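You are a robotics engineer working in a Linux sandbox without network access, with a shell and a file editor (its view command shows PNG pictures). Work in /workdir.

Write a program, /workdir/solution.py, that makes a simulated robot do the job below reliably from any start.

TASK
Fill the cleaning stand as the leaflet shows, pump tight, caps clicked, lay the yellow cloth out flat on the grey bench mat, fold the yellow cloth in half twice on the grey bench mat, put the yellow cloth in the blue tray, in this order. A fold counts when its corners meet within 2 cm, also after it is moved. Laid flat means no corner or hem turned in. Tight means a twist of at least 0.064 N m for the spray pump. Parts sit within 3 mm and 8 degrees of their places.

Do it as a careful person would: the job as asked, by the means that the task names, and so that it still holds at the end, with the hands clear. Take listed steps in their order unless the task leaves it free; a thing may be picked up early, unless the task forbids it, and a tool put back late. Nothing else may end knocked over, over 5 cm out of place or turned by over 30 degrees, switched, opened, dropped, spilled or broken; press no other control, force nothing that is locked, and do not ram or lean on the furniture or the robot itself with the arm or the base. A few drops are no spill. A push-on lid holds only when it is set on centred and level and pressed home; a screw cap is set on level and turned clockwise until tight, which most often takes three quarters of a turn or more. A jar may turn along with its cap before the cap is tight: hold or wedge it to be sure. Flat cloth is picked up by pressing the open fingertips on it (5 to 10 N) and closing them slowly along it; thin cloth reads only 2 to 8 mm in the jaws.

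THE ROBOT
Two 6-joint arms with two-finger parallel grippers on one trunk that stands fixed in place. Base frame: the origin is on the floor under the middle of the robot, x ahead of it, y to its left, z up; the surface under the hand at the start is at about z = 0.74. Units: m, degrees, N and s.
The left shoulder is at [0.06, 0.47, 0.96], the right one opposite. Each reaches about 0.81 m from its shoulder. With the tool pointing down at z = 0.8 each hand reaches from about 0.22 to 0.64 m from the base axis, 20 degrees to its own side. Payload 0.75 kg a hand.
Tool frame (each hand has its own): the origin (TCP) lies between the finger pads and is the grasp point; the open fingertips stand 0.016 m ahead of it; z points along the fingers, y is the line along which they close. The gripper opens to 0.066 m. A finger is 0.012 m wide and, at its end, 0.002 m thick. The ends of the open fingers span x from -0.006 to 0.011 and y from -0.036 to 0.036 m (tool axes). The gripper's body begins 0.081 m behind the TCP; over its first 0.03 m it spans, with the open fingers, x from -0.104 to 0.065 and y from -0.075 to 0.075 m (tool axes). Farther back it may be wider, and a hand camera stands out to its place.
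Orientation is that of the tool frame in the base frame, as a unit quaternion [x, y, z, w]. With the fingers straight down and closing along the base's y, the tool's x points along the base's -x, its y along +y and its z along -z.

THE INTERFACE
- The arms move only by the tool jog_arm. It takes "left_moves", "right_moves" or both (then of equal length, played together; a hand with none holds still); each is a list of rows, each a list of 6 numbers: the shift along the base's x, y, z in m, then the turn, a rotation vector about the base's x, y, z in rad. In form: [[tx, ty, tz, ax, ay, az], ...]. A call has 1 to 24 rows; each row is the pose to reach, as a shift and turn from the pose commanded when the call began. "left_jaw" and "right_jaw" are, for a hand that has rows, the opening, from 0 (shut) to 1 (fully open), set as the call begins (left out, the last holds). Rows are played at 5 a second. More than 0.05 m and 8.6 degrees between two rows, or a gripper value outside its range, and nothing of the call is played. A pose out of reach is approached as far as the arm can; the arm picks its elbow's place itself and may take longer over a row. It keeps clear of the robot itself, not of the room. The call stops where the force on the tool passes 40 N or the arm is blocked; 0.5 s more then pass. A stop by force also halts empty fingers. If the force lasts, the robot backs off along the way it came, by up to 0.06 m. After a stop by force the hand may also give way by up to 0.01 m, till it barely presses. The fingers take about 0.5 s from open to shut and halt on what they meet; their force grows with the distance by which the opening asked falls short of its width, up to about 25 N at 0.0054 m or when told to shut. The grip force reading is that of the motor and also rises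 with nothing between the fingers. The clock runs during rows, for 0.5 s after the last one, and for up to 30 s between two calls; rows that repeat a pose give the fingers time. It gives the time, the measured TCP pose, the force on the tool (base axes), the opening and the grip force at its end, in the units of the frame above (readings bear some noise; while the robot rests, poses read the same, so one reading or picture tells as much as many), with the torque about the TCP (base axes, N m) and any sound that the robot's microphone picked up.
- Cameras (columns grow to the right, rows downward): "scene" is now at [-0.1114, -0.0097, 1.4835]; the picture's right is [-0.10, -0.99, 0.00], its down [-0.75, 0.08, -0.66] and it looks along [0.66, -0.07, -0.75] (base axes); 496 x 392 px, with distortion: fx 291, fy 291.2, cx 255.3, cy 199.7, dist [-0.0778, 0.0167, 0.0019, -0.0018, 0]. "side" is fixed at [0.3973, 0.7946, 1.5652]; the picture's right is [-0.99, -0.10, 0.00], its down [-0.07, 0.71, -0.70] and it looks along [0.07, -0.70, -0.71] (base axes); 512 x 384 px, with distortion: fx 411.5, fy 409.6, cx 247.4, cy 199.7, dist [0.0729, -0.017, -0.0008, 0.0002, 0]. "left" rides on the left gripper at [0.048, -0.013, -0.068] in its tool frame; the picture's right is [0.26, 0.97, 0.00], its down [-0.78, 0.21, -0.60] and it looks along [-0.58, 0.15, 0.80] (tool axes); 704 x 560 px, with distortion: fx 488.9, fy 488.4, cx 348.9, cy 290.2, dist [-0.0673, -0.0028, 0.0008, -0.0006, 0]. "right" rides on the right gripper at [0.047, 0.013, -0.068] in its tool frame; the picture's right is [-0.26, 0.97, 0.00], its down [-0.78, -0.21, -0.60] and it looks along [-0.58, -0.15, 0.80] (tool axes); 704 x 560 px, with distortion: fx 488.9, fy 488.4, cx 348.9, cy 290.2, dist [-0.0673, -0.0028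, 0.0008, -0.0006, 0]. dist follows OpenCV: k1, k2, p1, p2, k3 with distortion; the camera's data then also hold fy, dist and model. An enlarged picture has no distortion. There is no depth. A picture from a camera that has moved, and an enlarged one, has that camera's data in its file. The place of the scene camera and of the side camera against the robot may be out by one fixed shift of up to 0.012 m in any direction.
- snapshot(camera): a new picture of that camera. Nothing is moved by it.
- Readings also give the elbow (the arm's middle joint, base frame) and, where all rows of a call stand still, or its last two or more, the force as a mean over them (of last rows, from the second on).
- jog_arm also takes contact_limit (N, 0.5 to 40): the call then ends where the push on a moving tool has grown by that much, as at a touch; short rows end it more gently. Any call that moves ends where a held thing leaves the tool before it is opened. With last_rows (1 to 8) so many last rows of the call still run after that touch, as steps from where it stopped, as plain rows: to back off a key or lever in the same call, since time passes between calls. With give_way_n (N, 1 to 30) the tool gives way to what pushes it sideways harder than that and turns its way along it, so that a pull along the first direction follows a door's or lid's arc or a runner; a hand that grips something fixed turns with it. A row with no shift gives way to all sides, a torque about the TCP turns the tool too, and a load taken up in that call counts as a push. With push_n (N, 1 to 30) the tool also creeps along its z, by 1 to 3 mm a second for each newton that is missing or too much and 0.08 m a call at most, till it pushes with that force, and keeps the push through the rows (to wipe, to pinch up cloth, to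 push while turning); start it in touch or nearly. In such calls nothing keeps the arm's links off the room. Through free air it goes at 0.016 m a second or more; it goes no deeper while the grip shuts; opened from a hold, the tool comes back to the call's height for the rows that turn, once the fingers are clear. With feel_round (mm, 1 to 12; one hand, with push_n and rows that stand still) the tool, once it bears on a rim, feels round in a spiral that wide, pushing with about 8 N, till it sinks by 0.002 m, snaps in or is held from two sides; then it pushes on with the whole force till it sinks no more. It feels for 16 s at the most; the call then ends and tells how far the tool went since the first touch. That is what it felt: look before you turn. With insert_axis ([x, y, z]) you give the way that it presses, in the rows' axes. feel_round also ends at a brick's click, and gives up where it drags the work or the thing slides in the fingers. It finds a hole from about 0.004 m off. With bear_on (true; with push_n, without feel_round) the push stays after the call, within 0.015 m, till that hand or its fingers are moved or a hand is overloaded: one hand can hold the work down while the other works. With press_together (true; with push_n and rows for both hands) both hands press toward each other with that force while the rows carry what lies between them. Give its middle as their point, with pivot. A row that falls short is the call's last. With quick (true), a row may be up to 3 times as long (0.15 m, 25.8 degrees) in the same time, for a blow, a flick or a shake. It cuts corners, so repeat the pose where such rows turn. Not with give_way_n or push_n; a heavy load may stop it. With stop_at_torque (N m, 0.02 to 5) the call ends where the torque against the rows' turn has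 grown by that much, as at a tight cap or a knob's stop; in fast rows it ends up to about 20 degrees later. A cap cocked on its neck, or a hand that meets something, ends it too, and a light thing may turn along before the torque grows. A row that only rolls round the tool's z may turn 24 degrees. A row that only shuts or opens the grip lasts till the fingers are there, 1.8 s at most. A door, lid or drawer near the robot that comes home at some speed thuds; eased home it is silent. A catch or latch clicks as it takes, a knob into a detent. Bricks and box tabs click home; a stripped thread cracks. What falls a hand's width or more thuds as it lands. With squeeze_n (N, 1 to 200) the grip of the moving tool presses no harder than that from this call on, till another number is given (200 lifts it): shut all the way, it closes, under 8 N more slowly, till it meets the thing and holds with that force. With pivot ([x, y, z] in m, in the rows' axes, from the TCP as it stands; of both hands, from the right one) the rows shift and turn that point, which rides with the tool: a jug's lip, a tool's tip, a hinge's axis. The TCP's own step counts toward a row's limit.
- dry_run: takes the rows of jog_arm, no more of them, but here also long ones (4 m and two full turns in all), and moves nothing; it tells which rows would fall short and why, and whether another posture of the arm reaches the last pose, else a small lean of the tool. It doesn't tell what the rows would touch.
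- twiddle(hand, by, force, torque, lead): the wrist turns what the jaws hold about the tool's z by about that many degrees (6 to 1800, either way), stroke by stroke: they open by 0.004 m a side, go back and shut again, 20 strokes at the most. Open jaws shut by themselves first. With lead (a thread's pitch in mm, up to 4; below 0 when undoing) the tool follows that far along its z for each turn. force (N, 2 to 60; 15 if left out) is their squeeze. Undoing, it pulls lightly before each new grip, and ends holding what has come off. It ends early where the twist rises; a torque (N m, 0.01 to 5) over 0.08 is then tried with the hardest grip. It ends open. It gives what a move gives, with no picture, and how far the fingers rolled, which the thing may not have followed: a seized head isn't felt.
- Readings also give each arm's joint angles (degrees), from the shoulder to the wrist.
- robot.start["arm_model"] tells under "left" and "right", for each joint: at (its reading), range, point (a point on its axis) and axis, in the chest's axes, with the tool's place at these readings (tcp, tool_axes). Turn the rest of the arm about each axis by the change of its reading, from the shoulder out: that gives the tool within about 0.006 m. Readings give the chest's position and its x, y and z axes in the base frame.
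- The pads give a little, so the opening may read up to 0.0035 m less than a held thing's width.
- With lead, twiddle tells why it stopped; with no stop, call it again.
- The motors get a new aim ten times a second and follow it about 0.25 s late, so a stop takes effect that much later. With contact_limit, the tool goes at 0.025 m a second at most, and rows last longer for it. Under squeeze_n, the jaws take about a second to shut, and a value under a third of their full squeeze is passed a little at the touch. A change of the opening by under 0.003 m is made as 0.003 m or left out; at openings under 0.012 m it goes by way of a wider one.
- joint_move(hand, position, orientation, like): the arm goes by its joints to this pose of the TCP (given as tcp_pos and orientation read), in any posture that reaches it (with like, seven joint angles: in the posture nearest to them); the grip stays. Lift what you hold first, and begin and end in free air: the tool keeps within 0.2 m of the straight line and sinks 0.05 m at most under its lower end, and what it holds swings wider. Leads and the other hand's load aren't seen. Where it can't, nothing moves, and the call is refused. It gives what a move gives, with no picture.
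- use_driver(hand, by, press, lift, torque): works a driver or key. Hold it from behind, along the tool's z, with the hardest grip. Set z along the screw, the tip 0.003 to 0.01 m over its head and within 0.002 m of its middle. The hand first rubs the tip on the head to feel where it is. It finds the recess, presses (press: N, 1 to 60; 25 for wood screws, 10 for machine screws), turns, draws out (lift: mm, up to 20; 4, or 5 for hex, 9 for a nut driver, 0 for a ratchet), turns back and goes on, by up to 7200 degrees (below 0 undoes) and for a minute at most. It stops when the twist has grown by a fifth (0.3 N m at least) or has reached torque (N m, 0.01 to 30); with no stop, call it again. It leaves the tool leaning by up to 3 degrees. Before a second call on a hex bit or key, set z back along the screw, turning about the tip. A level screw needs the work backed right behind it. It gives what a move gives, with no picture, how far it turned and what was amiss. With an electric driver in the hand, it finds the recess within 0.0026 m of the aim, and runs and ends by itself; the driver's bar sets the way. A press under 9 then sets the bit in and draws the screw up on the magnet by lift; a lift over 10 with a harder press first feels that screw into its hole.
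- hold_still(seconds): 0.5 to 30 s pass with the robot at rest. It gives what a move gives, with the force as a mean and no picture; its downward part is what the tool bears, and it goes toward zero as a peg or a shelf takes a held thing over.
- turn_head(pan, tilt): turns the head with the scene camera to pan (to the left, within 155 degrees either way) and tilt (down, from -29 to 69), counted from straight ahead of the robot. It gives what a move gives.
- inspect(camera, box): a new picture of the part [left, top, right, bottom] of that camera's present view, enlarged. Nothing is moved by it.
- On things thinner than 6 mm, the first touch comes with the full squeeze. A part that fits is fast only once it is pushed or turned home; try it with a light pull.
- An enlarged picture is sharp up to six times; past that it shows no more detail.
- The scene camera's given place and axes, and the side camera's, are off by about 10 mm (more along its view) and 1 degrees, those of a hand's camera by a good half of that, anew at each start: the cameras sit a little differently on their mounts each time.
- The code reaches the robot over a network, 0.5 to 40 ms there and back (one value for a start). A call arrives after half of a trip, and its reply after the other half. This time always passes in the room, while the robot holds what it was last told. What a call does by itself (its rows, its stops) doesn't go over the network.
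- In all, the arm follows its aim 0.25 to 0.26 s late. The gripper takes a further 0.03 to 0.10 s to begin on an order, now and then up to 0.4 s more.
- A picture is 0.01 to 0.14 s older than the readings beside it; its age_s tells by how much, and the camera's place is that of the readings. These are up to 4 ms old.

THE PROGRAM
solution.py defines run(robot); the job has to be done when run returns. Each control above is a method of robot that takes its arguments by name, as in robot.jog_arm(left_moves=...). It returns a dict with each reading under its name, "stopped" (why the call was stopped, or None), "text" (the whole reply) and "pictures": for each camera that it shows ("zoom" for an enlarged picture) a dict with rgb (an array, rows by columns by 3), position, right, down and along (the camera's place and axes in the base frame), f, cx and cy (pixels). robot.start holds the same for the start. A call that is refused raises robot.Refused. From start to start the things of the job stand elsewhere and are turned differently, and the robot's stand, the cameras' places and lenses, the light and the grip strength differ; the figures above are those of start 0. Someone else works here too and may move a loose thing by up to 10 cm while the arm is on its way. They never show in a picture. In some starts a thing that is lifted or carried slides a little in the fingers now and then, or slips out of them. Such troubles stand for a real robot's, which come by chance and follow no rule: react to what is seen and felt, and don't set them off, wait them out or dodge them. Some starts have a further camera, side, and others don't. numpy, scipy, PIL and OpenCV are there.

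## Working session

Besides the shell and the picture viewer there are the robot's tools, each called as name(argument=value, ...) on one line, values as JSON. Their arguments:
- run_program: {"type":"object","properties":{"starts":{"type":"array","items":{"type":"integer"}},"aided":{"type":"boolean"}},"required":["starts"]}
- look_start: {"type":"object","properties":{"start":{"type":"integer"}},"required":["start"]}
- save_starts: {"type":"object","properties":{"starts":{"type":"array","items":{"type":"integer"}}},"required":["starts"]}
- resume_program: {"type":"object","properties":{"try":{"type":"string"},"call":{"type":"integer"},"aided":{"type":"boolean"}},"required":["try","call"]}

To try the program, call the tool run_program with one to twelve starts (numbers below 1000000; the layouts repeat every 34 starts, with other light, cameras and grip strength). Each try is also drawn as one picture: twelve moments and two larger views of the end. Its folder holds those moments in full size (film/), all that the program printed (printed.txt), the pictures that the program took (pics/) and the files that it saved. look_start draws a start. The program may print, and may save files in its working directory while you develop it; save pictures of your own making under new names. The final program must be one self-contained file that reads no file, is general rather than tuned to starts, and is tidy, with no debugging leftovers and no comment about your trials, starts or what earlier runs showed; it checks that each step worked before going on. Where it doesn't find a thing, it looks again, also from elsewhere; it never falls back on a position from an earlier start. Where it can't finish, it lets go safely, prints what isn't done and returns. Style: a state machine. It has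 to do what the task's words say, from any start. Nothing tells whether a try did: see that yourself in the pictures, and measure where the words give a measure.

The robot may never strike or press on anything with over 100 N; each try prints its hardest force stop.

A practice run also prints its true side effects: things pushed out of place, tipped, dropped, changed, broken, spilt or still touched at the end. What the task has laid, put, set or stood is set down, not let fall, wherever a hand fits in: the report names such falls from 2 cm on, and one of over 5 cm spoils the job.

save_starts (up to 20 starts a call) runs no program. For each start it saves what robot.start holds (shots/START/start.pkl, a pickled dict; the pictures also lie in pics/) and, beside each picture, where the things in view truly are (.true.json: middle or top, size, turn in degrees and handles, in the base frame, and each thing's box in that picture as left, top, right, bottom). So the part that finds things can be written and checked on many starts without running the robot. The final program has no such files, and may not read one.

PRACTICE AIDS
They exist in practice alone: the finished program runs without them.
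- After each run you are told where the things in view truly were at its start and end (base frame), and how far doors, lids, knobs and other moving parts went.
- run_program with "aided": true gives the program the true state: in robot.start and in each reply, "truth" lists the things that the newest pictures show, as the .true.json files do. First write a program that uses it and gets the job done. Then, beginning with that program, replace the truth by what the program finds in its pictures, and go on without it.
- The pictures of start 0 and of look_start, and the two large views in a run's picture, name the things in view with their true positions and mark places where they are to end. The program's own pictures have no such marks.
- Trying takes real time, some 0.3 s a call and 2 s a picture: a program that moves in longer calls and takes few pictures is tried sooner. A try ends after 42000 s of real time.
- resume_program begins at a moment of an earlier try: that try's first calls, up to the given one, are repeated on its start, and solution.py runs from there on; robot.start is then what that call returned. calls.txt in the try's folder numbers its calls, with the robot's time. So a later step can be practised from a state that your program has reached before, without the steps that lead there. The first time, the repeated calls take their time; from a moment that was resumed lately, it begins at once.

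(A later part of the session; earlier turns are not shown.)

```bash
cd /workdir/dev; cat > /tmp/v10.py <<'E'
from t_vf import *
np.set_printoptions(precision=0,suppress=True,linewidth=240)
last=[]; sol.note=lambda *a:last.append(np.array(a[1:]))
rows=[]
for s in samples(['043','036']):
    if s.get('layers') not in (2,4): continue
    C=s['C']; way=s['way']; v,c=s['view'],s['corner']; del last[:]
    g=hem_gap(v,c,way,s['layers'])*1e3
    if s['layers']==2:
        o=np.argsort(length((C-c)[:,:2]))[:2]; o=o[np.argsort(C[o,2])]; d=C[o[1]]-C[o[0]]; true=length(d[:2])*1e3
        if last: print(s['name'].ljust(8),'along %.0f lat %.0f z %.0f true %.1f read %.1f'%(d@way*1e3,d@np.cross(UP,way)*1e3,d[2]*1e3,true,g),last[0])
E
PYTHONPATH=.:$PYTHONPATH python3 /tmp/v10.py
```

```text
207:526  along 10 lat 6 z 4 true 11.2 read 11.0 [-0. 10. 13.]
207:528  along -16 lat 1 z 3 true 16.1 read 17.0 [16.  0.  7.]
229:561  along 9 lat 4 z 3 true 10.0 read 10.0 [ 0.  9. 10.]
229:563  along -22 lat -0 z 8 true 22.1 read 23.5 [22.  0. 10.]
229:710  along 2 lat -2 z 13 true 3.2 read 5.0 [ 0.  4. 12.]
229:712  along -7 lat -10 z 10 true 12.2 read 9.0 [ 8.  2. 14.]
260:456  along 6 lat 1 z 5 true 6.1 read 6.5 [-0.  6. 12.]
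260:458  along -11 lat -6 z 10 true 12.1 read 13.0 [12.  2.  8.]
260:610  along 11 lat 2 z 4 true 11.0 read 11.0 [ 0. 10. 10.]
260:612  along -18 lat 7 z 1 true 19.2 read 29.2 [21.  2. -2.]
260:854  along 8 lat 1 z 5 true 8.0 read 9.0 [0. 8. 8.]
260:856  along -12 lat -2 z 10 true 12.0 read 14.5 [14.  2. 14.]
262:369  along 7 lat 2 z 6 true 7.3 read 7.5 [-0.  7. 10.]
262:371  along -12 lat -4 z 13 true 12.6 read 10.0 [ 9.  0. 10.]
262:531  along 8 lat 3 z 10 true 8.5 read 9.0 [-0.  8. 13.]
262:533  along -13 lat -2 z 13 true 13.0 read 14.0 [13.  0. 10.]
262:673  along 7 lat 0 z 5 true 7.0 read 8.5 [-0.  8.  9.]
262:675  along -13 lat -3 z 6 true 13.2 read 12.0 [11.  0. 10.]
262:866  along 8 lat -1 z 6 true 8.1 read 8.5 [ 0.  8. 10.]
262:868  along -10 lat 0 z 9 true 10.0 read 12.5 [12.  2. 10.]
266:490  along 7 lat 2 z 8 true 7.1 read 7.5 [-0.  7. 11.]
266:492  along -13 lat 5 z 4 true 13.9 read 17.1 [14.  0.  4.]
266:731  along 12 lat 4 z 4 true 12.4 read 12.5 [ 0. 12. 10.]
266:733  along -14 lat 1 z 7 true 14.1 read 16.5 [16.  1.  9.]
267:479  along 11 lat 3 z 11 true 11.2 read 10.5 [-0. 10. 12.]
267:481  along -16 lat 9 z 13 true 18.6 read 18.0 [16.  0.  6.]
267:628  along 4 lat -8 z 3 true 8.5 read 15.2 [0. 0. 0.]
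267:630  along -11 lat 4 z 9 true 12.1 read 14.0 [13.  2.  8.]
270:343  along 8 lat 5 z 7 true 9.4 read 9.0 [ 0.  8. 14.]
270:345  along -14 lat -3 z 14 true 14.1 read 11.0 [10.  0. 12.]
271:352  along 7 lat 2 z 5 true 7.3 read 8.0 [ 0.  7. 10.]
271:354  along -12 lat -1 z 5 true 12.0 read 13.0 [12.  0. 10.]
271:512  along 5 lat 2 z 7 true 5.4 read 5.5 [-0.  5. 12.]
271:514  along -11 lat 0 z 6 true 11.0 read 12.5 [12.  1.  9.]
278:538  along 5 lat 1 z 9 true 5.1 read 7.5 [ 1.  7. 14.]
278:540  along -11 lat 1 z 6 true 11.2 read 13.0 [12.  2.  8.]
136:320  along 6 lat 1 z 6 true 6.1 read 7.5 [ 0.  7. 12.]
136:322  along -11 lat -6 z 7 true 12.5 read 11.5 [10.  0. 13.]
136:676  along 11 lat 3 z 5 true 11.4 read 11.5 [-0. 10. 10.]
136:678  along -15 lat 4 z 9 true 15.5 read 11.5 [10.  0.  9.]
147:415  along 7 lat 1 z 7 true 7.0 read 9.0 [ 1.  8. 10.]
147:417  along -11 lat 6 z 7 true 12.8 read 14.4 [12.  0.  4.]
147:569  along 4 lat 0 z 8 true 4.1 read 4.5 [0. 4. 9.]
147:571  along -10 lat -5 z 15 true 11.2 read 12.0 [11.  1. 12.]
147:599  along 3 lat 1 z 6 true 3.0 read 3.5 [ 0.  2. 10.]
147:601  along -2 lat -0 z 6 true 2.0 read 3.0 [2. 0. 8.]
147:629  along -1 lat 1 z 7 true 1.4 read 1.5 [ 0.  0. 10.]
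147:631  along 1 lat -3 z 6 true 3.0 read 1.0 [ 0.  0. 10.]
180:405  along 5 lat -1 z 7 true 5.1 read 5.5 [-0.  5.  9.]
180:407  along -13 lat 6 z 9 true 14.8 read 15.6 [14.  0.  6.]
180:685  along 8 lat 6 z 11 true 10.0 read 12.9 [ 0. 10. 18.]
180:687  along -14 lat 3 z 4 true 14.6 read 15.3 [14.  0.  6.]
212:441  along 3 lat 2 z 5 true 3.6 read 5.0 [ 0.  4. 10.]
212:443  along -11 lat -4 z 9 true 11.7 read 11.0 [10.  0. 11.]
212:564  along 8 lat 3 z 4 true 8.5 read 9.0 [0. 8. 9.]
212:566  along -12 lat -3 z 5 true 12.4 read 11.0 [10.  0. 10.]
243:434  along 8 lat 5 z 5 true 9.4 read 9.5 [ 0.  8. 12.]
243:436  along -11 lat -2 z 12 true 11.2 read 11.0 [10.  0. 12.]
243:609  along 6 lat 9 z 6 true 11.4 read 7.5 [ 0.  7. 16.]
243:611  along -11 lat -2 z 7 true 11.0 read 13.5 [12.  2. 10.]
250:336  along 4 lat 4 z 11 true 5.7 read 4.5 [ 0.  4. 12.]
250:338  along -10 lat 3 z 8 true 10.4 read 10.5 [10.  0. 10.]
250:554  along 3 lat 1 z 5 true 3.2 read 4.5 [ 0.  4. 10.]
250:556  along -8 lat 2 z 8 true 8.2 read 10.5 [10.  2. 10.]
86:463   along -2 lat -1 z 6 true 2.0 read 2.0 [ 1.  0. 10.]
86:465   along -1 lat -13 z 6 true 13.4 read 3.5 [ 2.  2. 14.]
86:494   along -3 lat 2 z 6 true 3.6 read 3.0 [ 2.  0. 11.]
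86:496   along 4 lat -9 z 9 true 10.0 read 5.0 [ 0.  4. 11.]
86:652   along 4 lat 3 z 5 true 5.1 read 5.5 [ 0.  5. 10.]
86:654   along -7 lat -9 z 6 true 11.2 read 6.5 [ 6.  2. 12.]
```

```bash
cd /workdir/dev; cat > /tmp/ed1.py <<'E'
from ed import *
sub('p80',"OUTLINE_STEP = 0.002\n","OUTLINE_STEP = 0.002\nNEAT_PILE = {2: (0.0076, 0.0156), 4: (0.022, 0.027)}  # how high so many layers look from the side if their hems are flush\n")
sub('p80',"    return np.hypot(along, 2 * max(abs(pile - layers * LAYER_RISE) - 0.004, 0))","    return np.hypot(along, 2 * (pile - np.clip(pile, *NEAT_PILE[layers])))")
sub('p85',"short = min(1.3 * (lying - STACK_LENGTH), 0.016) if lying","short = min(lying - STACK_LENGTH, 0.016) if lying")
sub('p85',"            if short < 0.004:\n","            if short < 0.003:\n")
sub('p85',"2: dict.fromkeys(HANDS, (0.003, 0.005))}","2: dict.fromkeys(HANDS, (0.0015, 0.005))}")
sub('p90',"ramp(self.tries[\"unfold\", None], 6, 2)","ramp(self.tries[\"unfold\", None], 9, 3)")
E
PYTHONPATH=.:$PYTHONPATH python3 /tmp/ed1.py; python3 lint.py; PYTHONPATH=.:$PYTHONPATH python3 /tmp/v6.py 043 036 | awk '{for(i=1;i<=NF;i++) if($i=="true") printf "%s %s %s/%s; ", $1, ($2=="tray"?"T":""), $(i+1), $(i+3)}'; echo; sed -n 1,560p ../out/final.py
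```

```text
3251 lines; longest 130 over 130: 0 over 120: 54
207:565  16.1/15.8; 207:603 T 18.4/20.6; 229:745  14.9/16.1; 229:783 T 21.6/21.2; 260:492  20.4/26.0; 260:893  19.2/18.5; 260:930 T 20.1/19.6; 262:408  16.3/16.0; 262:446 T 18.0/18.8; 262:570  22.2/21.6; 262:591  22.1/23.1; 262:712  13.3/14.0; 262:750 T 20.2/21.5; 262:905  15.1/17.0; 262:942 T 18.1/21.1; 266:529  19.6/20.1; 266:766  13.9/13.0; 266:803 T 16.1/16.0; 267:667  16.4/15.0; 267:704 T 20.2/18.1; 270:382  14.3/15.0; 270:421 T 17.0/17.1; 271:394  17.0/18.4; 271:551  11.2/13.0; 271:588 T 17.3/17.9; 278:573  13.2/15.0; 278:609 T 18.7/17.0; 136:357  19.6/19.9; 147:451  19.0/19.5; 147:665  56.6/42.2; 147:692 T 58.0/34.2; 180:441  40.5/38.0; 180:721  34.0/37.6; 180:748 T 33.8/38.5; 212:477  22.1/23.1; 212:600  17.1/18.0; 212:627 T 21.1/20.7; 243:470  23.3/24.0; 243:491  22.0/24.3; 243:645  17.7/23.1; 243:672 T 22.4/20.8; 250:372  19.0/19.5; 250:390  17.0/17.8; 250:417 T 154.2/30.0; 250:437 T 150.9/28.9; 250:590  16.0/15.8; 250:616 T 15.5/16.6; 86:531  32.0/34.0; 
"""Fill the cleaning stand, then flatten, fold and put away the yellow cloth.

The program calibrates both arms and the cameras against each other, finds every thing by
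fitting its shape to the pictures, and works through the job as a state machine in which
each state checks its own result. Lengths are in metres, angles in radians.
"""
import itertools
from collections import Counter
from contextlib import suppress

import cv2
import numpy as np
from scipy import ndimage
from scipy.optimize import least_squares
from scipy.spatial import cKDTree
from scipy.spatial.transform import Rotation

MM = 1e-3
DEG = np.pi / 180
UP = np.array([0.0, 0.0, 1.0])
TABLE = 0.74
HANDS = ("left", "right")


class Trouble(Exception):
    """A step did not work out; the state machine looks again and retries it."""


# ---------------------------------------------------------------- geometry

def unit(v):
    v = np.asarray(v, float)
    return v / np.maximum(np.linalg.norm(v, axis=-1, keepdims=True), 1e-12)


def length(v):
    return np.linalg.norm(v, axis=-1)


def wrap(angle):
    return (angle + np.pi) % (2 * np.pi) - np.pi


def heading(angle):
    return np.array([np.cos(angle), np.sin(angle), 0.0])


def bearing(v):
    return np.arctan2(v[1], v[0])


def at_height(point, z):
    return np.array([point[0], point[1], z])


def rot_y(a):
    c, s = np.cos(a), np.sin(a)
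    return np.array([[c, 0, s], [0, 1, 0], [-s, 0, c]])


def rot_z(a):
    c, s = np.cos(a), np.sin(a)
    return np.array([[c, -s, 0], [s, c, 0], [0, 0, 1]])


def turn(rotvec):
    return cv2.Rodrigues(np.asarray(rotvec, float))[0]


def rotvec_of(matrix):
    return Rotation.from_matrix(matrix).as_rotvec()


def turn_between(a, b):
    """The shortest rotation that takes direction a to direction b."""
    axis = np.cross(a, b)
    return turn(unit(axis) * np.arctan2(length(axis), np.dot(a, b)))


def angle_between(a, b):
    return np.arctan2(length(np.cross(a, b)), np.dot(a, b))


def across(axis):
    """Two unit vectors at right angles to the axis and to each other."""
    first = unit(np.cross(axis, UP if abs(axis[2]) < 0.9 else [1.0, 0.0, 0.0]))
    return first, np.cross(axis, first)


def frame_along(way):
    return np.c_[(*across(unit(way)), unit(way))]


def tool_down(yaw, tilt=0.0):
    """Fingers down, leaning by tilt toward the heading yaw, along which the camera looks."""
    return rot_z(yaw) @ rot_y(-tilt) @ np.diag([-1.0, 1.0, -1.0])


class Pose:
    """A place p and the axes R, as columns."""

    def __init__(self, p, R):
        self.p = np.array(p, float)
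        self.R = np.array(R, float)

    def __mul__(self, other):
        return Pose(self.p + self.R @ other.p, self.R @ other.R)

    def inverse(self):
        return Pose(-self.R.T @ self.p, self.R.T)

    def world(self, points):
        return np.asarray(points) @ self.R.T + self.p

    def local(self, points):
        return (np.asarray(points) - self.p) @ self.R

    def shifted(self, shift):
        return Pose(self.p + shift, self.R)

    def nudged(self, six):
        """Shifted and turned along its own axes."""
        return self * Pose(six[:3], turn(six[3:]))

    def offset_to(self, other):
        """The shift and the rotation vector that lead to the other pose, in base axes."""
        return np.r_[other.p - self.p, rotvec_of(other.R @ self.R.T)]

    def toward(self, other, share):
        step = self.offset_to(other) * share
        return Pose(self.p + step[:3], turn(step[3:]) @ self.R)


# ---------------------------------------------------------------- pictures

class View:
    """A picture with the camera that took it: its lens, its pose, and the reading that this is based on."""

    def __init__(self, picture, camera, basis, pose):
        self.rgb, self.camera, self.basis, self.pose = picture["rgb"], camera, basis, pose
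        self.postures, self.greys = {}, {}
        self.focal = np.array([picture["f"], picture.get("fy", picture["f"])], float)
        self.centre = np.array([picture["cx"], picture["cy"]], float)
        self.dist = np.array(picture.get("dist", np.zeros(5)), float)
        self.size = np.array(self.rgb.shape[1::-1])
        self.hidden = np.zeros(self.rgb.shape[:2], bool)
        self.cache = {}

    def project(self, points):
        local = self.pose.local(points)
        flat = local[..., :2] / np.maximum(local[..., 2:], 1e-5)
        if self.dist.any():
            k1, k2, p1, p2, k3 = self.dist
            near = np.clip(flat, -1.1, 1.1)
            x, y = near[..., 0], near[..., 1]
            r2 = x * x + y * y
            gain = r2 * (k1 + r2 * (k2 + r2 * k3))
            flat = flat + np.stack([x * gain + 2 * p1 * x * y + p2 * (r2 + 2 * x * x),
                                    y * gain + 2 * p2 * x * y + p1 * (r2 + 2 * y * y)], -1)
        return flat * self.focal + self.centre

    def undistort(self, pixels):
        flat = (np.asarray(pixels, float) - self.centre) / self.focal
        if not self.dist.any() or not flat.size:
            return flat
        return cv2.undistortPointsIter(flat.reshape(-1, 1, 2), np.eye(3), self.dist, None, None,
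                                       (3, 12, 1e-7)).reshape(flat.shape)

    def rays(self, pixels):
        flat = self.undistort(pixels)
        return unit(np.concatenate([flat, np.ones_like(flat[..., :1])], -1) @ self.pose.R.T)

    def on_level(self, pixels, z):
        """Where the rays through these pixels meet the height z."""
        rays = self.rays(pixels)
        return self.pose.p + rays * ((z - self.pose.p[2]) / np.minimum(rays[..., 2], -0.15))[..., None]

    def shows(self, pixels, margin=0):
        """Which pixels lie in the picture and are not hidden by the robot."""
        inside = ((pixels >= margin) & (pixels <= self.size - 1 - margin)).all(-1)
        return inside & ~self.pick(self.hidden, pixels)

    def pick(self, image, pixels):
        at = np.clip(np.rint(pixels), 0, self.size - 1).astype(int)
        return image[at[..., 1], at[..., 0]]

    def pixel_size(self, point):
        return length(point - self.pose.p) / self.focal[0]


def sample(image, pixels):
    """The image's values at an array (rows, columns, 2) of places between pixels."""
    at = np.ascontiguousarray(pixels, np.float32)
    return cv2.remap(image, at, None, cv2.INTER_LINEAR, borderMode=cv2.BORDER_REPLICATE)


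def given_pose(picture):
    u, _, v = np.linalg.svd(np.c_[picture["right"], picture["down"], picture["along"]])
    return Pose(picture["position"], u @ v)


# ---------------------------------------------------------------- the arms' build

SHOULDER = {"left": np.array([0.06, 0.47, 0.96]), "right": np.array([0.06, -0.47, 0.96])}
UPPER_ARM, FOREARM, WRIST_TO_TCP = 0.30585, 0.3, 0.2
ELBOW_CRANK = 11.23 * DEG
JAW_SPAN = 0.066
CAMERA_MOUNT = {
    "left": Pose([0.0476, -0.0126, -0.0685], turn(np.array([-31.15, -23.96, 72.43]) * DEG)),
    "right": Pose([0.0476, 0.0126, -0.0683], turn(np.array([-25.63, -33.39, 100.81]) * DEG)),
}


def chain(hand, q):
    """The elbow, the wrist, the tool's pose and the joints' axes at the joint angles q."""
    waist = rot_z(q[0])
    upper = waist @ rot_y(q[1])
    fore = upper @ rot_y(q[2])
    rolled = fore @ rot_z(q[3])
    tool = rolled @ rot_y(q[4]) @ rot_z(q[5])
    elbow = SHOULDER[hand] + upper[:, 2] * UPPER_ARM
    wrist = elbow + fore[:, 2] * FOREARM
    axes = np.array([UP, waist[:, 1], waist[:, 1], fore[:, 2], rolled[:, 1], tool[:, 2]])
    return elbow, wrist, Pose(wrist + tool[:, 2] * WRIST_TO_TCP, tool), axes


def forward(hand, q):
    return chain(hand, q)[2]


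def jacobian(hand, q):
    elbow, wrist, tool, axes = chain(hand, q)
    pivots = np.array([SHOULDER[hand], SHOULDER[hand], elbow, wrist, wrist, wrist])
    return np.r_[np.cross(axes, tool.p - pivots).T, axes.T]


def inverse(hand, pose):
    """Joint angles for a tool pose, elbow up; the arm is straight where it falls short."""
    to_wrist = pose.p - pose.R[:, 2] * WRIST_TO_TCP - SHOULDER[hand]
    cosine = (to_wrist @ to_wrist - UPPER_ARM ** 2 - FOREARM ** 2) / (2 * UPPER_ARM * FOREARM)
    elbow = np.arccos(min(1.0, max(-1.0, cosine)))
    waist = bearing(to_wrist)
    shoulder = (np.arctan2(np.hypot(*to_wrist[:2]), to_wrist[2])
                - np.arctan2(FOREARM * np.sin(elbow), UPPER_ARM + FOREARM * np.cos(elbow)))
    m = (rot_z(waist) @ rot_y(shoulder + elbow)).T @ pose.R
    return np.array([waist, shoulder, elbow, np.arctan2(m[1, 2], m[0, 2]),
                     np.arccos(min(1.0, max(-1.0, m[2, 2]))), np.arctan2(m[2, 1], -m[2, 0])])


def readings_of(hand, q):
    """The joint angles as the robot counts them."""
    side = -1 if hand == "left" else 1
    return np.array([side * q[0], q[1] - ELBOW_CRANK, 0, q[2] + ELBOW_CRANK, side * q[3], q[4], side * q[5]]) / DEG


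def read_joints(hand, reply):
    """The motors' angles, from the joint readings and the tool pose reading together."""
    a = np.array(reply[hand + "_joint angles"]) * DEG
    side = -1 if hand == "left" else 1
    q = np.array([side * a[0], a[1] + ELBOW_CRANK, a[3] - ELBOW_CRANK, side * a[4], a[5], side * a[6]])
    read = Pose(reply[hand + "_tcp_pos"], Rotation.from_quat(reply[hand + "_orientation"]).as_matrix())
    weights = np.repeat([1 / (0.25 * MM), 1 / (0.06 * DEG)], 3)
    rows = np.r_[jacobian(hand, q) * weights[:, None], np.eye(6) / (0.03 * DEG)]
    misses = np.r_[forward(hand, q).offset_to(read) * weights, np.zeros(6)]
    return q + np.linalg.lstsq(rows, misses, rcond=None)[0]


# ---------------------------------------------------------------- the gripper's bulk

# Sections through a finger: z, least and greatest x, thickness, and how far out it stands when the gripper is shut.
FINGER_SECTIONS = np.array([[16.3, -2, 9, 2, 0], [-10, -11.5, 13, 14.5, 0], [-45, -24, 21, 26, 36], [-77, -22, 18, 22, 36]]) * MM
GRIPPER_BOXES = np.array([[[-28, 28], [-75, 75], [-108, -77]], [[-108, -28], [-22, 22], [-135, -98]],
                          [[28, 66], [-27, 27], [-92, -67]], [[-38, 38], [-38, 38], [-228, -108]]]) * MM
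PLATFORM_EDGE = np.array([0.178, 0.862])  # x and z of the upper front edge of the robot's body
FINGERTIP = np.array([0.0035, 0.0, 0.016])


def finger_pieces(width):
    """Both fingers as lists of eight corners, in the tool's axes."""
    return [np.array([[x, side * y, z] for z, *xs, thick, shut in FINGER_SECTIONS[k:k + 2] for x in xs
                      for y in (width / 2, max(width / 2 + thick, shut))]) for k in range(3) for side in (-1, 1)]


def body_pieces():
    return [np.array(list(itertools.product(*box))) for box in GRIPPER_BOXES]


def skin(corners, spacing):
    """Points all over the surface of a piece with eight corners."""
    cube = corners.reshape(2, 2, 2, 3)
    shares = [np.linspace(0, 1, int(length(np.diff(cube, axis=k)).max() / spacing) + 2) for k in range(3)]
    grid = np.stack(np.meshgrid(*shares, indexing="ij"), -1).reshape(-1, 3)
    grid = grid[((grid == 0) | (grid == 1)).any(1)]
    weights = np.stack([1 - grid, grid], -1)
    return np.einsum("ni,nj,nk,ijkc->nc", weights[:, 0], weights[:, 1], weights[:, 2], cube)


BODY_SKIN = np.concatenate([skin(piece, 0.02) for piece in body_pieces()])
FINGER_SKIN = np.concatenate([skin(piece, 0.007 + 0.002 * k) for k, piece in enumerate(finger_pieces(JAW_SPAN))])


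def finger_skin(width):
    return FINGER_SKIN + np.outer(np.sign(FINGER_SKIN[:, 1]), [0, (width - JAW_SPAN) / 2, 0])


def link_piece(start, end, radius):
    first, second = across(unit(end - start))
    return np.array([p + radius * (a * first + b * second) for p in (start, end) for a in (-1, 1) for b in (-1, 1)])


FOREARM_SKIN = skin(link_piece(np.zeros(3), UP * FOREARM, 0.034), 0.05)


def arm_pieces(hand, q, width):
    """The fingers, the gripper's body, the forearm and the upper arm, in base axes."""
    elbow, wrist, tool, _ = chain(hand, q)
    return ([tool.world(piece) for piece in finger_pieces(width) + body_pieces()]
            + [link_piece(elbow, wrist, 0.036), link_piece(SHOULDER[hand], elbow, 0.05)])


def arm_skin(hand, pose, width):
    """Points on the fingers, then on the gripper's body and the forearm, with the tool at this pose."""
    elbow, wrist, _, _ = chain(hand, inverse(hand, pose))
    return np.r_[pose.world(np.r_[finger_skin(width), BODY_SKIN]), Pose(wrist, frame_along(elbow - wrist)).world(FOREARM_SKIN)]


def hide_pieces(view, pieces):
    """Mark the pixels that these convex pieces cover."""
    cover = np.zeros(view.hidden.shape, np.uint8)
    for piece in pieces:
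        local = view.pose.local(skin(piece, 0.03))
        local = local[unit(local)[:, 2] > 0.25]
        if len(local) > 2:
            cv2.fillConvexPoly(cover, cv2.convexHull(np.rint(view.project(view.pose.world(local))).astype(np.int32)), 1)
    view.hidden = cv2.dilate(cover, np.ones((5, 5), np.uint8)) > 0


def within_reach(hand, pose, bend=16 * DEG):
    """Whether the joints can take the tool there, with some room to their limits."""
    q = inverse(hand, pose)
    return (q[1] < 79 * DEG and bend < q[2] < 136 * DEG and abs(q[3]) < 150 * DEG
            and 10 * DEG < q[4] < 120 * DEG and abs(q[5]) < 166 * DEG)


def fingertip_drop(R, width):
    """How far the fingertips reach below the TCP."""
    return -(np.concatenate(finger_pieces(width)[:2]) @ R[2]).min()


# ---------------------------------------------------------------- calibration

class Calibration:
    """The joints' zero errors and the errors of the cameras' mounts.

    They are found by bundle adjustment from features that the pictures share, together with
    the outline of each hand's own fingers. Rise is by how much all heights come out too great.
    """

    ARM_SPREAD = np.r_[np.array([2, 0.7, 0.7, 4, 3, 3]) * DEG, [5 * MM] * 3, [0.7 * DEG] * 3]
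    SPREAD = np.r_[ARM_SPREAD, ARM_SPREAD, [15 * MM] * 3, [1.2 * DEG] * 3]
    SHOT_SPREAD = np.repeat([0.25 * MM, 0.05 * DEG], 3)
    START = {"left": 0, "right": 12, "scene": 24}

    def __init__(self):
        self.values = np.zeros(30)
        self.rise = 0.0
        self.landmarks = np.zeros((0, 3))

    def offsets(self, hand):
        return self.values[self.START[hand]:][:6]

    def tool_pose(self, hand, q):
        """Where the tool truly is at these joint readings."""
        return forward(hand, q + self.offsets(hand)).shifted(-UP * self.rise)

    def joints_for(self, hand, pose):
        """The joint readings at which the tool truly has this pose."""
        return inverse(hand, pose.shifted(UP * self.rise)) - self.offsets(hand)

    def mount(self, hand, values=None):
        values = self.values if values is None else values
        return CAMERA_MOUNT[hand].nudged(values[self.START[hand] + 6:][:6])

    def camera_pose(self, camera, basis, values=None):
        """The true pose of a camera; basis is the arm's joint reading or the scene camera's given pose."""
        values = self.values if values is None else values
        own = values[self.START[camera]:][:6]
        pose = basis.nudged(own) if camera == "scene" else forward(camera, basis + own) * self.mount(camera, values)
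        return pose.shifted(-UP * self.rise)

    def solve(self, shots):
        """Fit everything to these views; returns how many features bear each of them out."""
        fingers = {hand: FingerOutline([view for view in shots if view.camera == hand]) for hand in HANDS}
        for hand in HANDS:
            self.fit_mount(hand, fingers[hand])
        for view in shots:
            view.pose = self.camera_pose(view.camera, view.basis)
            if view.camera in HANDS:
                view.hidden = fingers[view.camera].hidden
        shot_of, point_of, seen, points = feature_tracks(shots)
        if len(points) < 40:
            return np.zeros(len(shots), int)
        slack = np.zeros((len(shots), 6))
        sharpness = np.array([min(view.focal[0], 700.0) for view in shots])[shot_of, None] / 0.4
        for tolerance in np.r_[np.geomspace(40, 1.2, 14), [1.2] * 4]:
            poses, slopes = self.linearise(shots, slack)
            axes = np.array([pose.R for pose in poses])[shot_of]
            local = np.einsum("nji,nj->ni", axes, points[point_of] - np.array([p.p for p in poses])[shot_of])
            local[:, 2] = np.maximum(local[:, 2], 0.05)
            miss = (local[:, :2] / local[:, 2:] - seen) * sharpness
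            weight = 1 / np.sqrt(1 + (miss ** 2).sum(1, keepdims=True) / tolerance ** 2)
            lens = np.zeros((len(local), 2, 3))
            lens[:, 0, 0] = lens[:, 1, 1] = 1 / local[:, 2]
            lens[:, :, 2] = -local[:, :2] / local[:, 2:] ** 2
            lens *= (sharpness * weight)[:, :, None]
            by_pose = np.concatenate([-lens, np.cross(lens, local[:, None, :])], 2)
            step, point_step = self.schur_step(by_pose @ slopes[shot_of], lens @ axes.transpose(0, 2, 1),
                                               miss * weight, point_of, slack, fingers)
            self.values += step[:30]
            slack += step[30:].reshape(-1, 6)
            points += point_step
        good = length(miss) < 2.5
        self.landmarks = points[np.bincount(point_of, good) >= 3]
        for view, own in zip(shots, slack):
            view.pose = self.camera_pose(view.camera, view.basis).nudged(own)
        return np.bincount(shot_of[good], minlength=len(shots))

    def linearise(self, shots, slack):
        """Each shot's pose and its slopes, in its own axes, against all unknowns."""
        poses, slopes = [], np.zeros((len(shots), 6, 30 + slack.size))
        for k, view in enumerate(shots):
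            camera, basis = view.camera, view.basis
            pose = self.camera_pose(camera, basis)
            for i in self.START[camera] + np.arange(6 if camera == "scene" else 12):
                moved = pose.inverse() * self.camera_pose(camera, basis, self.values + 1e-4 * np.eye(30)[i])
                slopes[k, :, i] = np.r_[moved.p, rotvec_of(moved.R)] / 1e-4
            slopes[k, :, 30 + 6 * k:36 + 6 * k] = np.eye(6)
            poses.append(pose.nudged(slack[k]))
        return poses, slopes

    def schur_step(self, by_unknown, by_point, miss, point_of, slack, fingers):
        count, size = point_of.max() + 1, by_unknown.shape[2]
        point_point, point_unknown, point_miss = np.zeros((count, 3, 3)), np.zeros((count, 3, size)), np.zeros((count, 3))
        np.add.at(point_point, point_of, by_point.transpose(0, 2, 1) @ by_point)
        np.add.at(point_unknown, point_of, by_point.transpose(0, 2, 1) @ by_unknown)
        np.add.at(point_miss, point_of, np.einsum("nij,ni->nj", by_point, miss))
        point_inverse = np.linalg.inv(point_point + 100 * np.eye(3))
        reduced = point_inverse @ point_unknown
        flat = by_unknown.reshape(-1, size)
        prior = np.r_[self.SPREAD, np.tile(self.SHOT_SPREAD, len(slack))] ** -2.0
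        normal = flat.T @ flat - point_unknown.reshape(-1, size).T @ reduced.reshape(-1, size) + np.diag(prior)
        slope = flat.T @ miss.ravel() - reduced.reshape(-1, size).T @ point_miss.ravel()
        slope += prior * np.r_[self.values, slack.ravel()]
        for hand in HANDS:
            own = self.START[hand] + 6 + np.arange(6)
            here = fingers[hand].misses(self.mount(hand))
            rows = np.array([fingers[hand].misses(self.mount(hand, self.values + 1e-5 * np.eye(30)[i])) - here
                             for i in own]).T / 1e-5
            normal[np.ix_(own, own)] += rows.T @ rows
            slope[own] += rows.T @ here
        step = -np.linalg.solve(normal, slope)
        return step, -np.einsum("nij,nj->ni", point_inverse, point_miss) - reduced @ step

    def fit_mount(self, hand, fingers):
        """Place the camera by the fingers' outlines, leaving out an outline that no likely mount explains."""
        own = self.START[hand] + 6 + np.arange(6)
        for rays in fingers.rays, fingers.rays[:1], fingers.rays[1:], []:
            fingers.rays = rays
            fit = least_squares(lambda x: np.r_[fingers.misses(CAMERA_MOUNT[hand].nudged(x)), x / self.SPREAD[own]],
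                                np.zeros(6), x_scale=self.SPREAD[own])
            if fit.cost < 40:
                break
        self.values[own] = fit.x


def feature_tracks(views):
    """Features seen in several views: the view, the point and the ray of each sighting, and the points."""
    sift, matcher = cv2.SIFT_create(900, contrastThreshold=0.02), cv2.BFMatcher()
    found = []
    for view in views:
        free = (~view.hidden).astype(np.uint8)
        keys, descriptors = sift.detectAndCompute(view.rgb, cv2.erode(free, np.ones((13, 13), np.uint8)))
        found.append((view.undistort(np.array([k.pt for k in keys]).reshape(-1, 2) - 0.25), descriptors))
    parent = {}

    def root(node):
        while parent.setdefault(node, node) != node:
            node = parent[node]
        return node

    for i, j in itertools.combinations(range(len(views)), 2):
        if min(len(found[i][0]), len(found[j][0])) < 20 or length(views[i].pose.p - views[j].pose.p) < 0.02:
            continue
        pairs = np.array([(a.queryIdx, a.trainIdx) for a, b in matcher.knnMatch(found[i][1], found[j][1], k=2)
                          if a.distance < 0.7 * b.distance])
        if len(pairs) < 14:
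            continue
        _, agree = cv2.findEssentialMat(found[i][0][pairs[:, 0]], found[j][0][pairs[:, 1]], np.eye(3),
                                        cv2.RANSAC, 0.999, 0.0016)
        if agree is not None and agree.sum() >= 12:
            for a, b in pairs[agree[:, 0] > 0]:
                parent[root((i, a))] = root((j, b))
    tracks = {}
    for node in parent:
        tracks.setdefault(root(node), []).append(node)
    sightings, points = [], []
    for track in tracks.values():
        if len(track) < 3 or len({i for i, _ in track}) < len(track):
            continue
        rays = unit([views[i].pose.R @ np.r_[found[i][0][k], 1] for i, k in track])
        origins = np.array([views[i].pose.p for i, _ in track])
        point, firmness = nearest_to_rays(origins, rays)
        off = length(unit(point - origins) - rays).max()
        if firmness > 0.002 and off < 0.12 and TABLE - 0.08 < point[2] < TABLE + 0.4:
            sightings += [(i, len(points), *found[i][0][k]) for i, k in track]
            points.append(point)
    table = np.array(sightings).reshape(-1, 4)
    return table[:, 0].astype(int), table[:, 1].astype(int), table[:, 2:], np.array(points)


def nearest_to_rays(origins, rays):
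    """The point nearest to all rays, and how firmly their spread of directions fixes it."""
    off_ray = np.eye(3) - rays[:, :, None] * rays[:, None, :]
    total = off_ray.sum(0)
    point = np.linalg.solve(total + 1e-9 * np.eye(3), np.einsum("nij,nj->i", off_ray, origins))
    return point, np.linalg.eigvalsh(total)[0] / len(rays)


FINGER_EDGES = np.array([[[7.89, 37.42, 15], [13.02, 48.09, -10]],
                         [[9, 33.18, 16.35], [-1.5, 33.04, 16.12]],
                         [[-2.35, 33.33, 15], [-11.32, 35.82, -10]]]) * MM


class FingerOutline:
    """The straight edges of a hand's open fingers, from the part of its pictures that stays dark."""

    def __init__(self, views):
        view = views[0]
        bright = cv2.GaussianBlur(np.max([v.rgb.mean(2) for v in views], 0).astype(np.float32), (0, 0), 0.8)
        dark = bright < 0.55 * np.median(bright[:view.size[1] // 5])
        _, labels, stats, _ = cv2.connectedComponentsWithStats(dark.astype(np.uint8))
        largest = 1 + np.argsort(-stats[1:, cv2.CC_STAT_AREA])[:2]
        self.hidden = np.isin(labels, largest)
        self.rays = []
        for label in sorted(largest, key=lambda k: stats[k, cv2.CC_STAT_LEFT]):
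            outline = max(cv2.findContours((labels == label).astype(np.uint8), cv2.RETR_EXTERNAL,
                                           cv2.CHAIN_APPROX_NONE)[0], key=len)[:, 0]
            if (rays := self.edges_of(view, bright, outline)) is not None:
                self.rays.append(rays)

    @staticmethod
    def edges_of(view, bright, outline):
        """Two rays on each of the outer edge, the tip's edge and the inner edge of one finger."""
        inward = 1 if outline[:, 0].mean() < view.size[0] / 2 else -1
        corner = (outline @ [0.5 * inward, -1]).argmax()
        top, near = outline[corner], np.roll(outline, len(outline) // 2 - corner, 0)
        near = near[(length(near - top) < 170) & (near[:, 0] > 3) & (near[:, 0] < view.size[0] - 4)]
        near = near[np.abs(np.arange(len(near)) - length(near - top).argmin()) < 170].astype(float)
        if (near[-1, 0] - near[0, 0]) * inward < 0:
            near = near[::-1]
```

```bash
cd /workdir/dev; cat lint.py; timeout 500 python3 mock3.py e9.py 2>&1 | tail -5; cp -r ../parts ../parts_044; python3 lint.py; cp ../out/final.py ../solution.py; grep -n "probe\|note(" ../solution.py | head; grep -n "print(" ../solution.py; md5sum ../solution.py; df -h /workdir | tail -1; du -sh ../runs
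```

```text
import build,ast,re,collections
src=build.final(); open('/workdir/out/final.py','w').write(src); T=ast.parse(src)
words=collections.Counter(re.findall(r'[A-Za-z_]\w*',re.sub(r'""".*?"""|#[^\n]*','',src,flags=re.S)))
for n in ast.walk(T):
    if isinstance(n,(ast.FunctionDef,ast.ClassDef)) and words[n.name]<2 and not n.name.startswith('__'): print('unused def',n.name)
    if isinstance(n,ast.FunctionDef):
        st={x.id for x in ast.walk(n) if isinstance(x,ast.Name) and isinstance(x.ctx,ast.Store)}|{a.arg for a in n.args.args}
        ld={x.id for x in ast.walk(n) if isinstance(x,ast.Name) and isinstance(x.ctx,ast.Load)}
        for v in st-ld-{'_','self'}: print('unused var',n.name,v)
for n in T.body:
    if isinstance(n,ast.Assign):
        for x in ast.walk(n.targets[0]):
            if isinstance(x,ast.Name) and words[x.id]<2: print('unused const',x.id)
A=collections.Counter(x.attr for x in ast.walk(T) if isinstance(x,ast.Attribute) and isinstance(x.ctx,ast.Load))
for a in {x.attr for x in ast.walk(T) if isinstance(x,ast.Attribute) and isinstance(x.ctx,ast.Store)}:
    if not A[a]: print('unused attr',a)
L=src.split('\n'); print(len(L),'lines; longest',max(map(len,L)),'over 130:',sum(len(l)>130 for l in L),'over 120:',sum(len(l)>120 for l in L))
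for k,l in enumerate(L):
    if len(l)>130: print(k+1,l.strip()[:60])
judge_cloth 0 1; spread 0 3; judge_cloth 42 37; fold 45 40; judge_cloth 80 72; check_corners 85 75; fold 92 80; judge_cloth 120 112; check_corners 124 115; stow 130 118; judge_cloth 171 156; check_corners 174 159; finish 177 161; 3251 lines; longest 130 over 130: 0 over 120: 54
851:        probe = points[:, None] + rays[:, None] * np.maximum(steps, 0.001)[..., None]
852:        return (np.hypot(probe[..., 0], probe[..., 1]) < self.radius_at(probe[..., 2]) - 0.25 * MM).any(1)
3082:                print(f"Trouble in {state.__name__}: {trouble}.")
3186:        print(f"After fold {folds} the corners lie within {gap / MM:.0f} mm of each other.")
3243:            print(f"The hands are not clear: {trouble}.")
3246:        print("Not done: " + ", ".join(left) + "." if left else "The job is done.")
960c602453ecfdf157b9f2312af4949a  ../solution.py
/dev/vda        252G   19G   63G  23% /
16G	../runs
```

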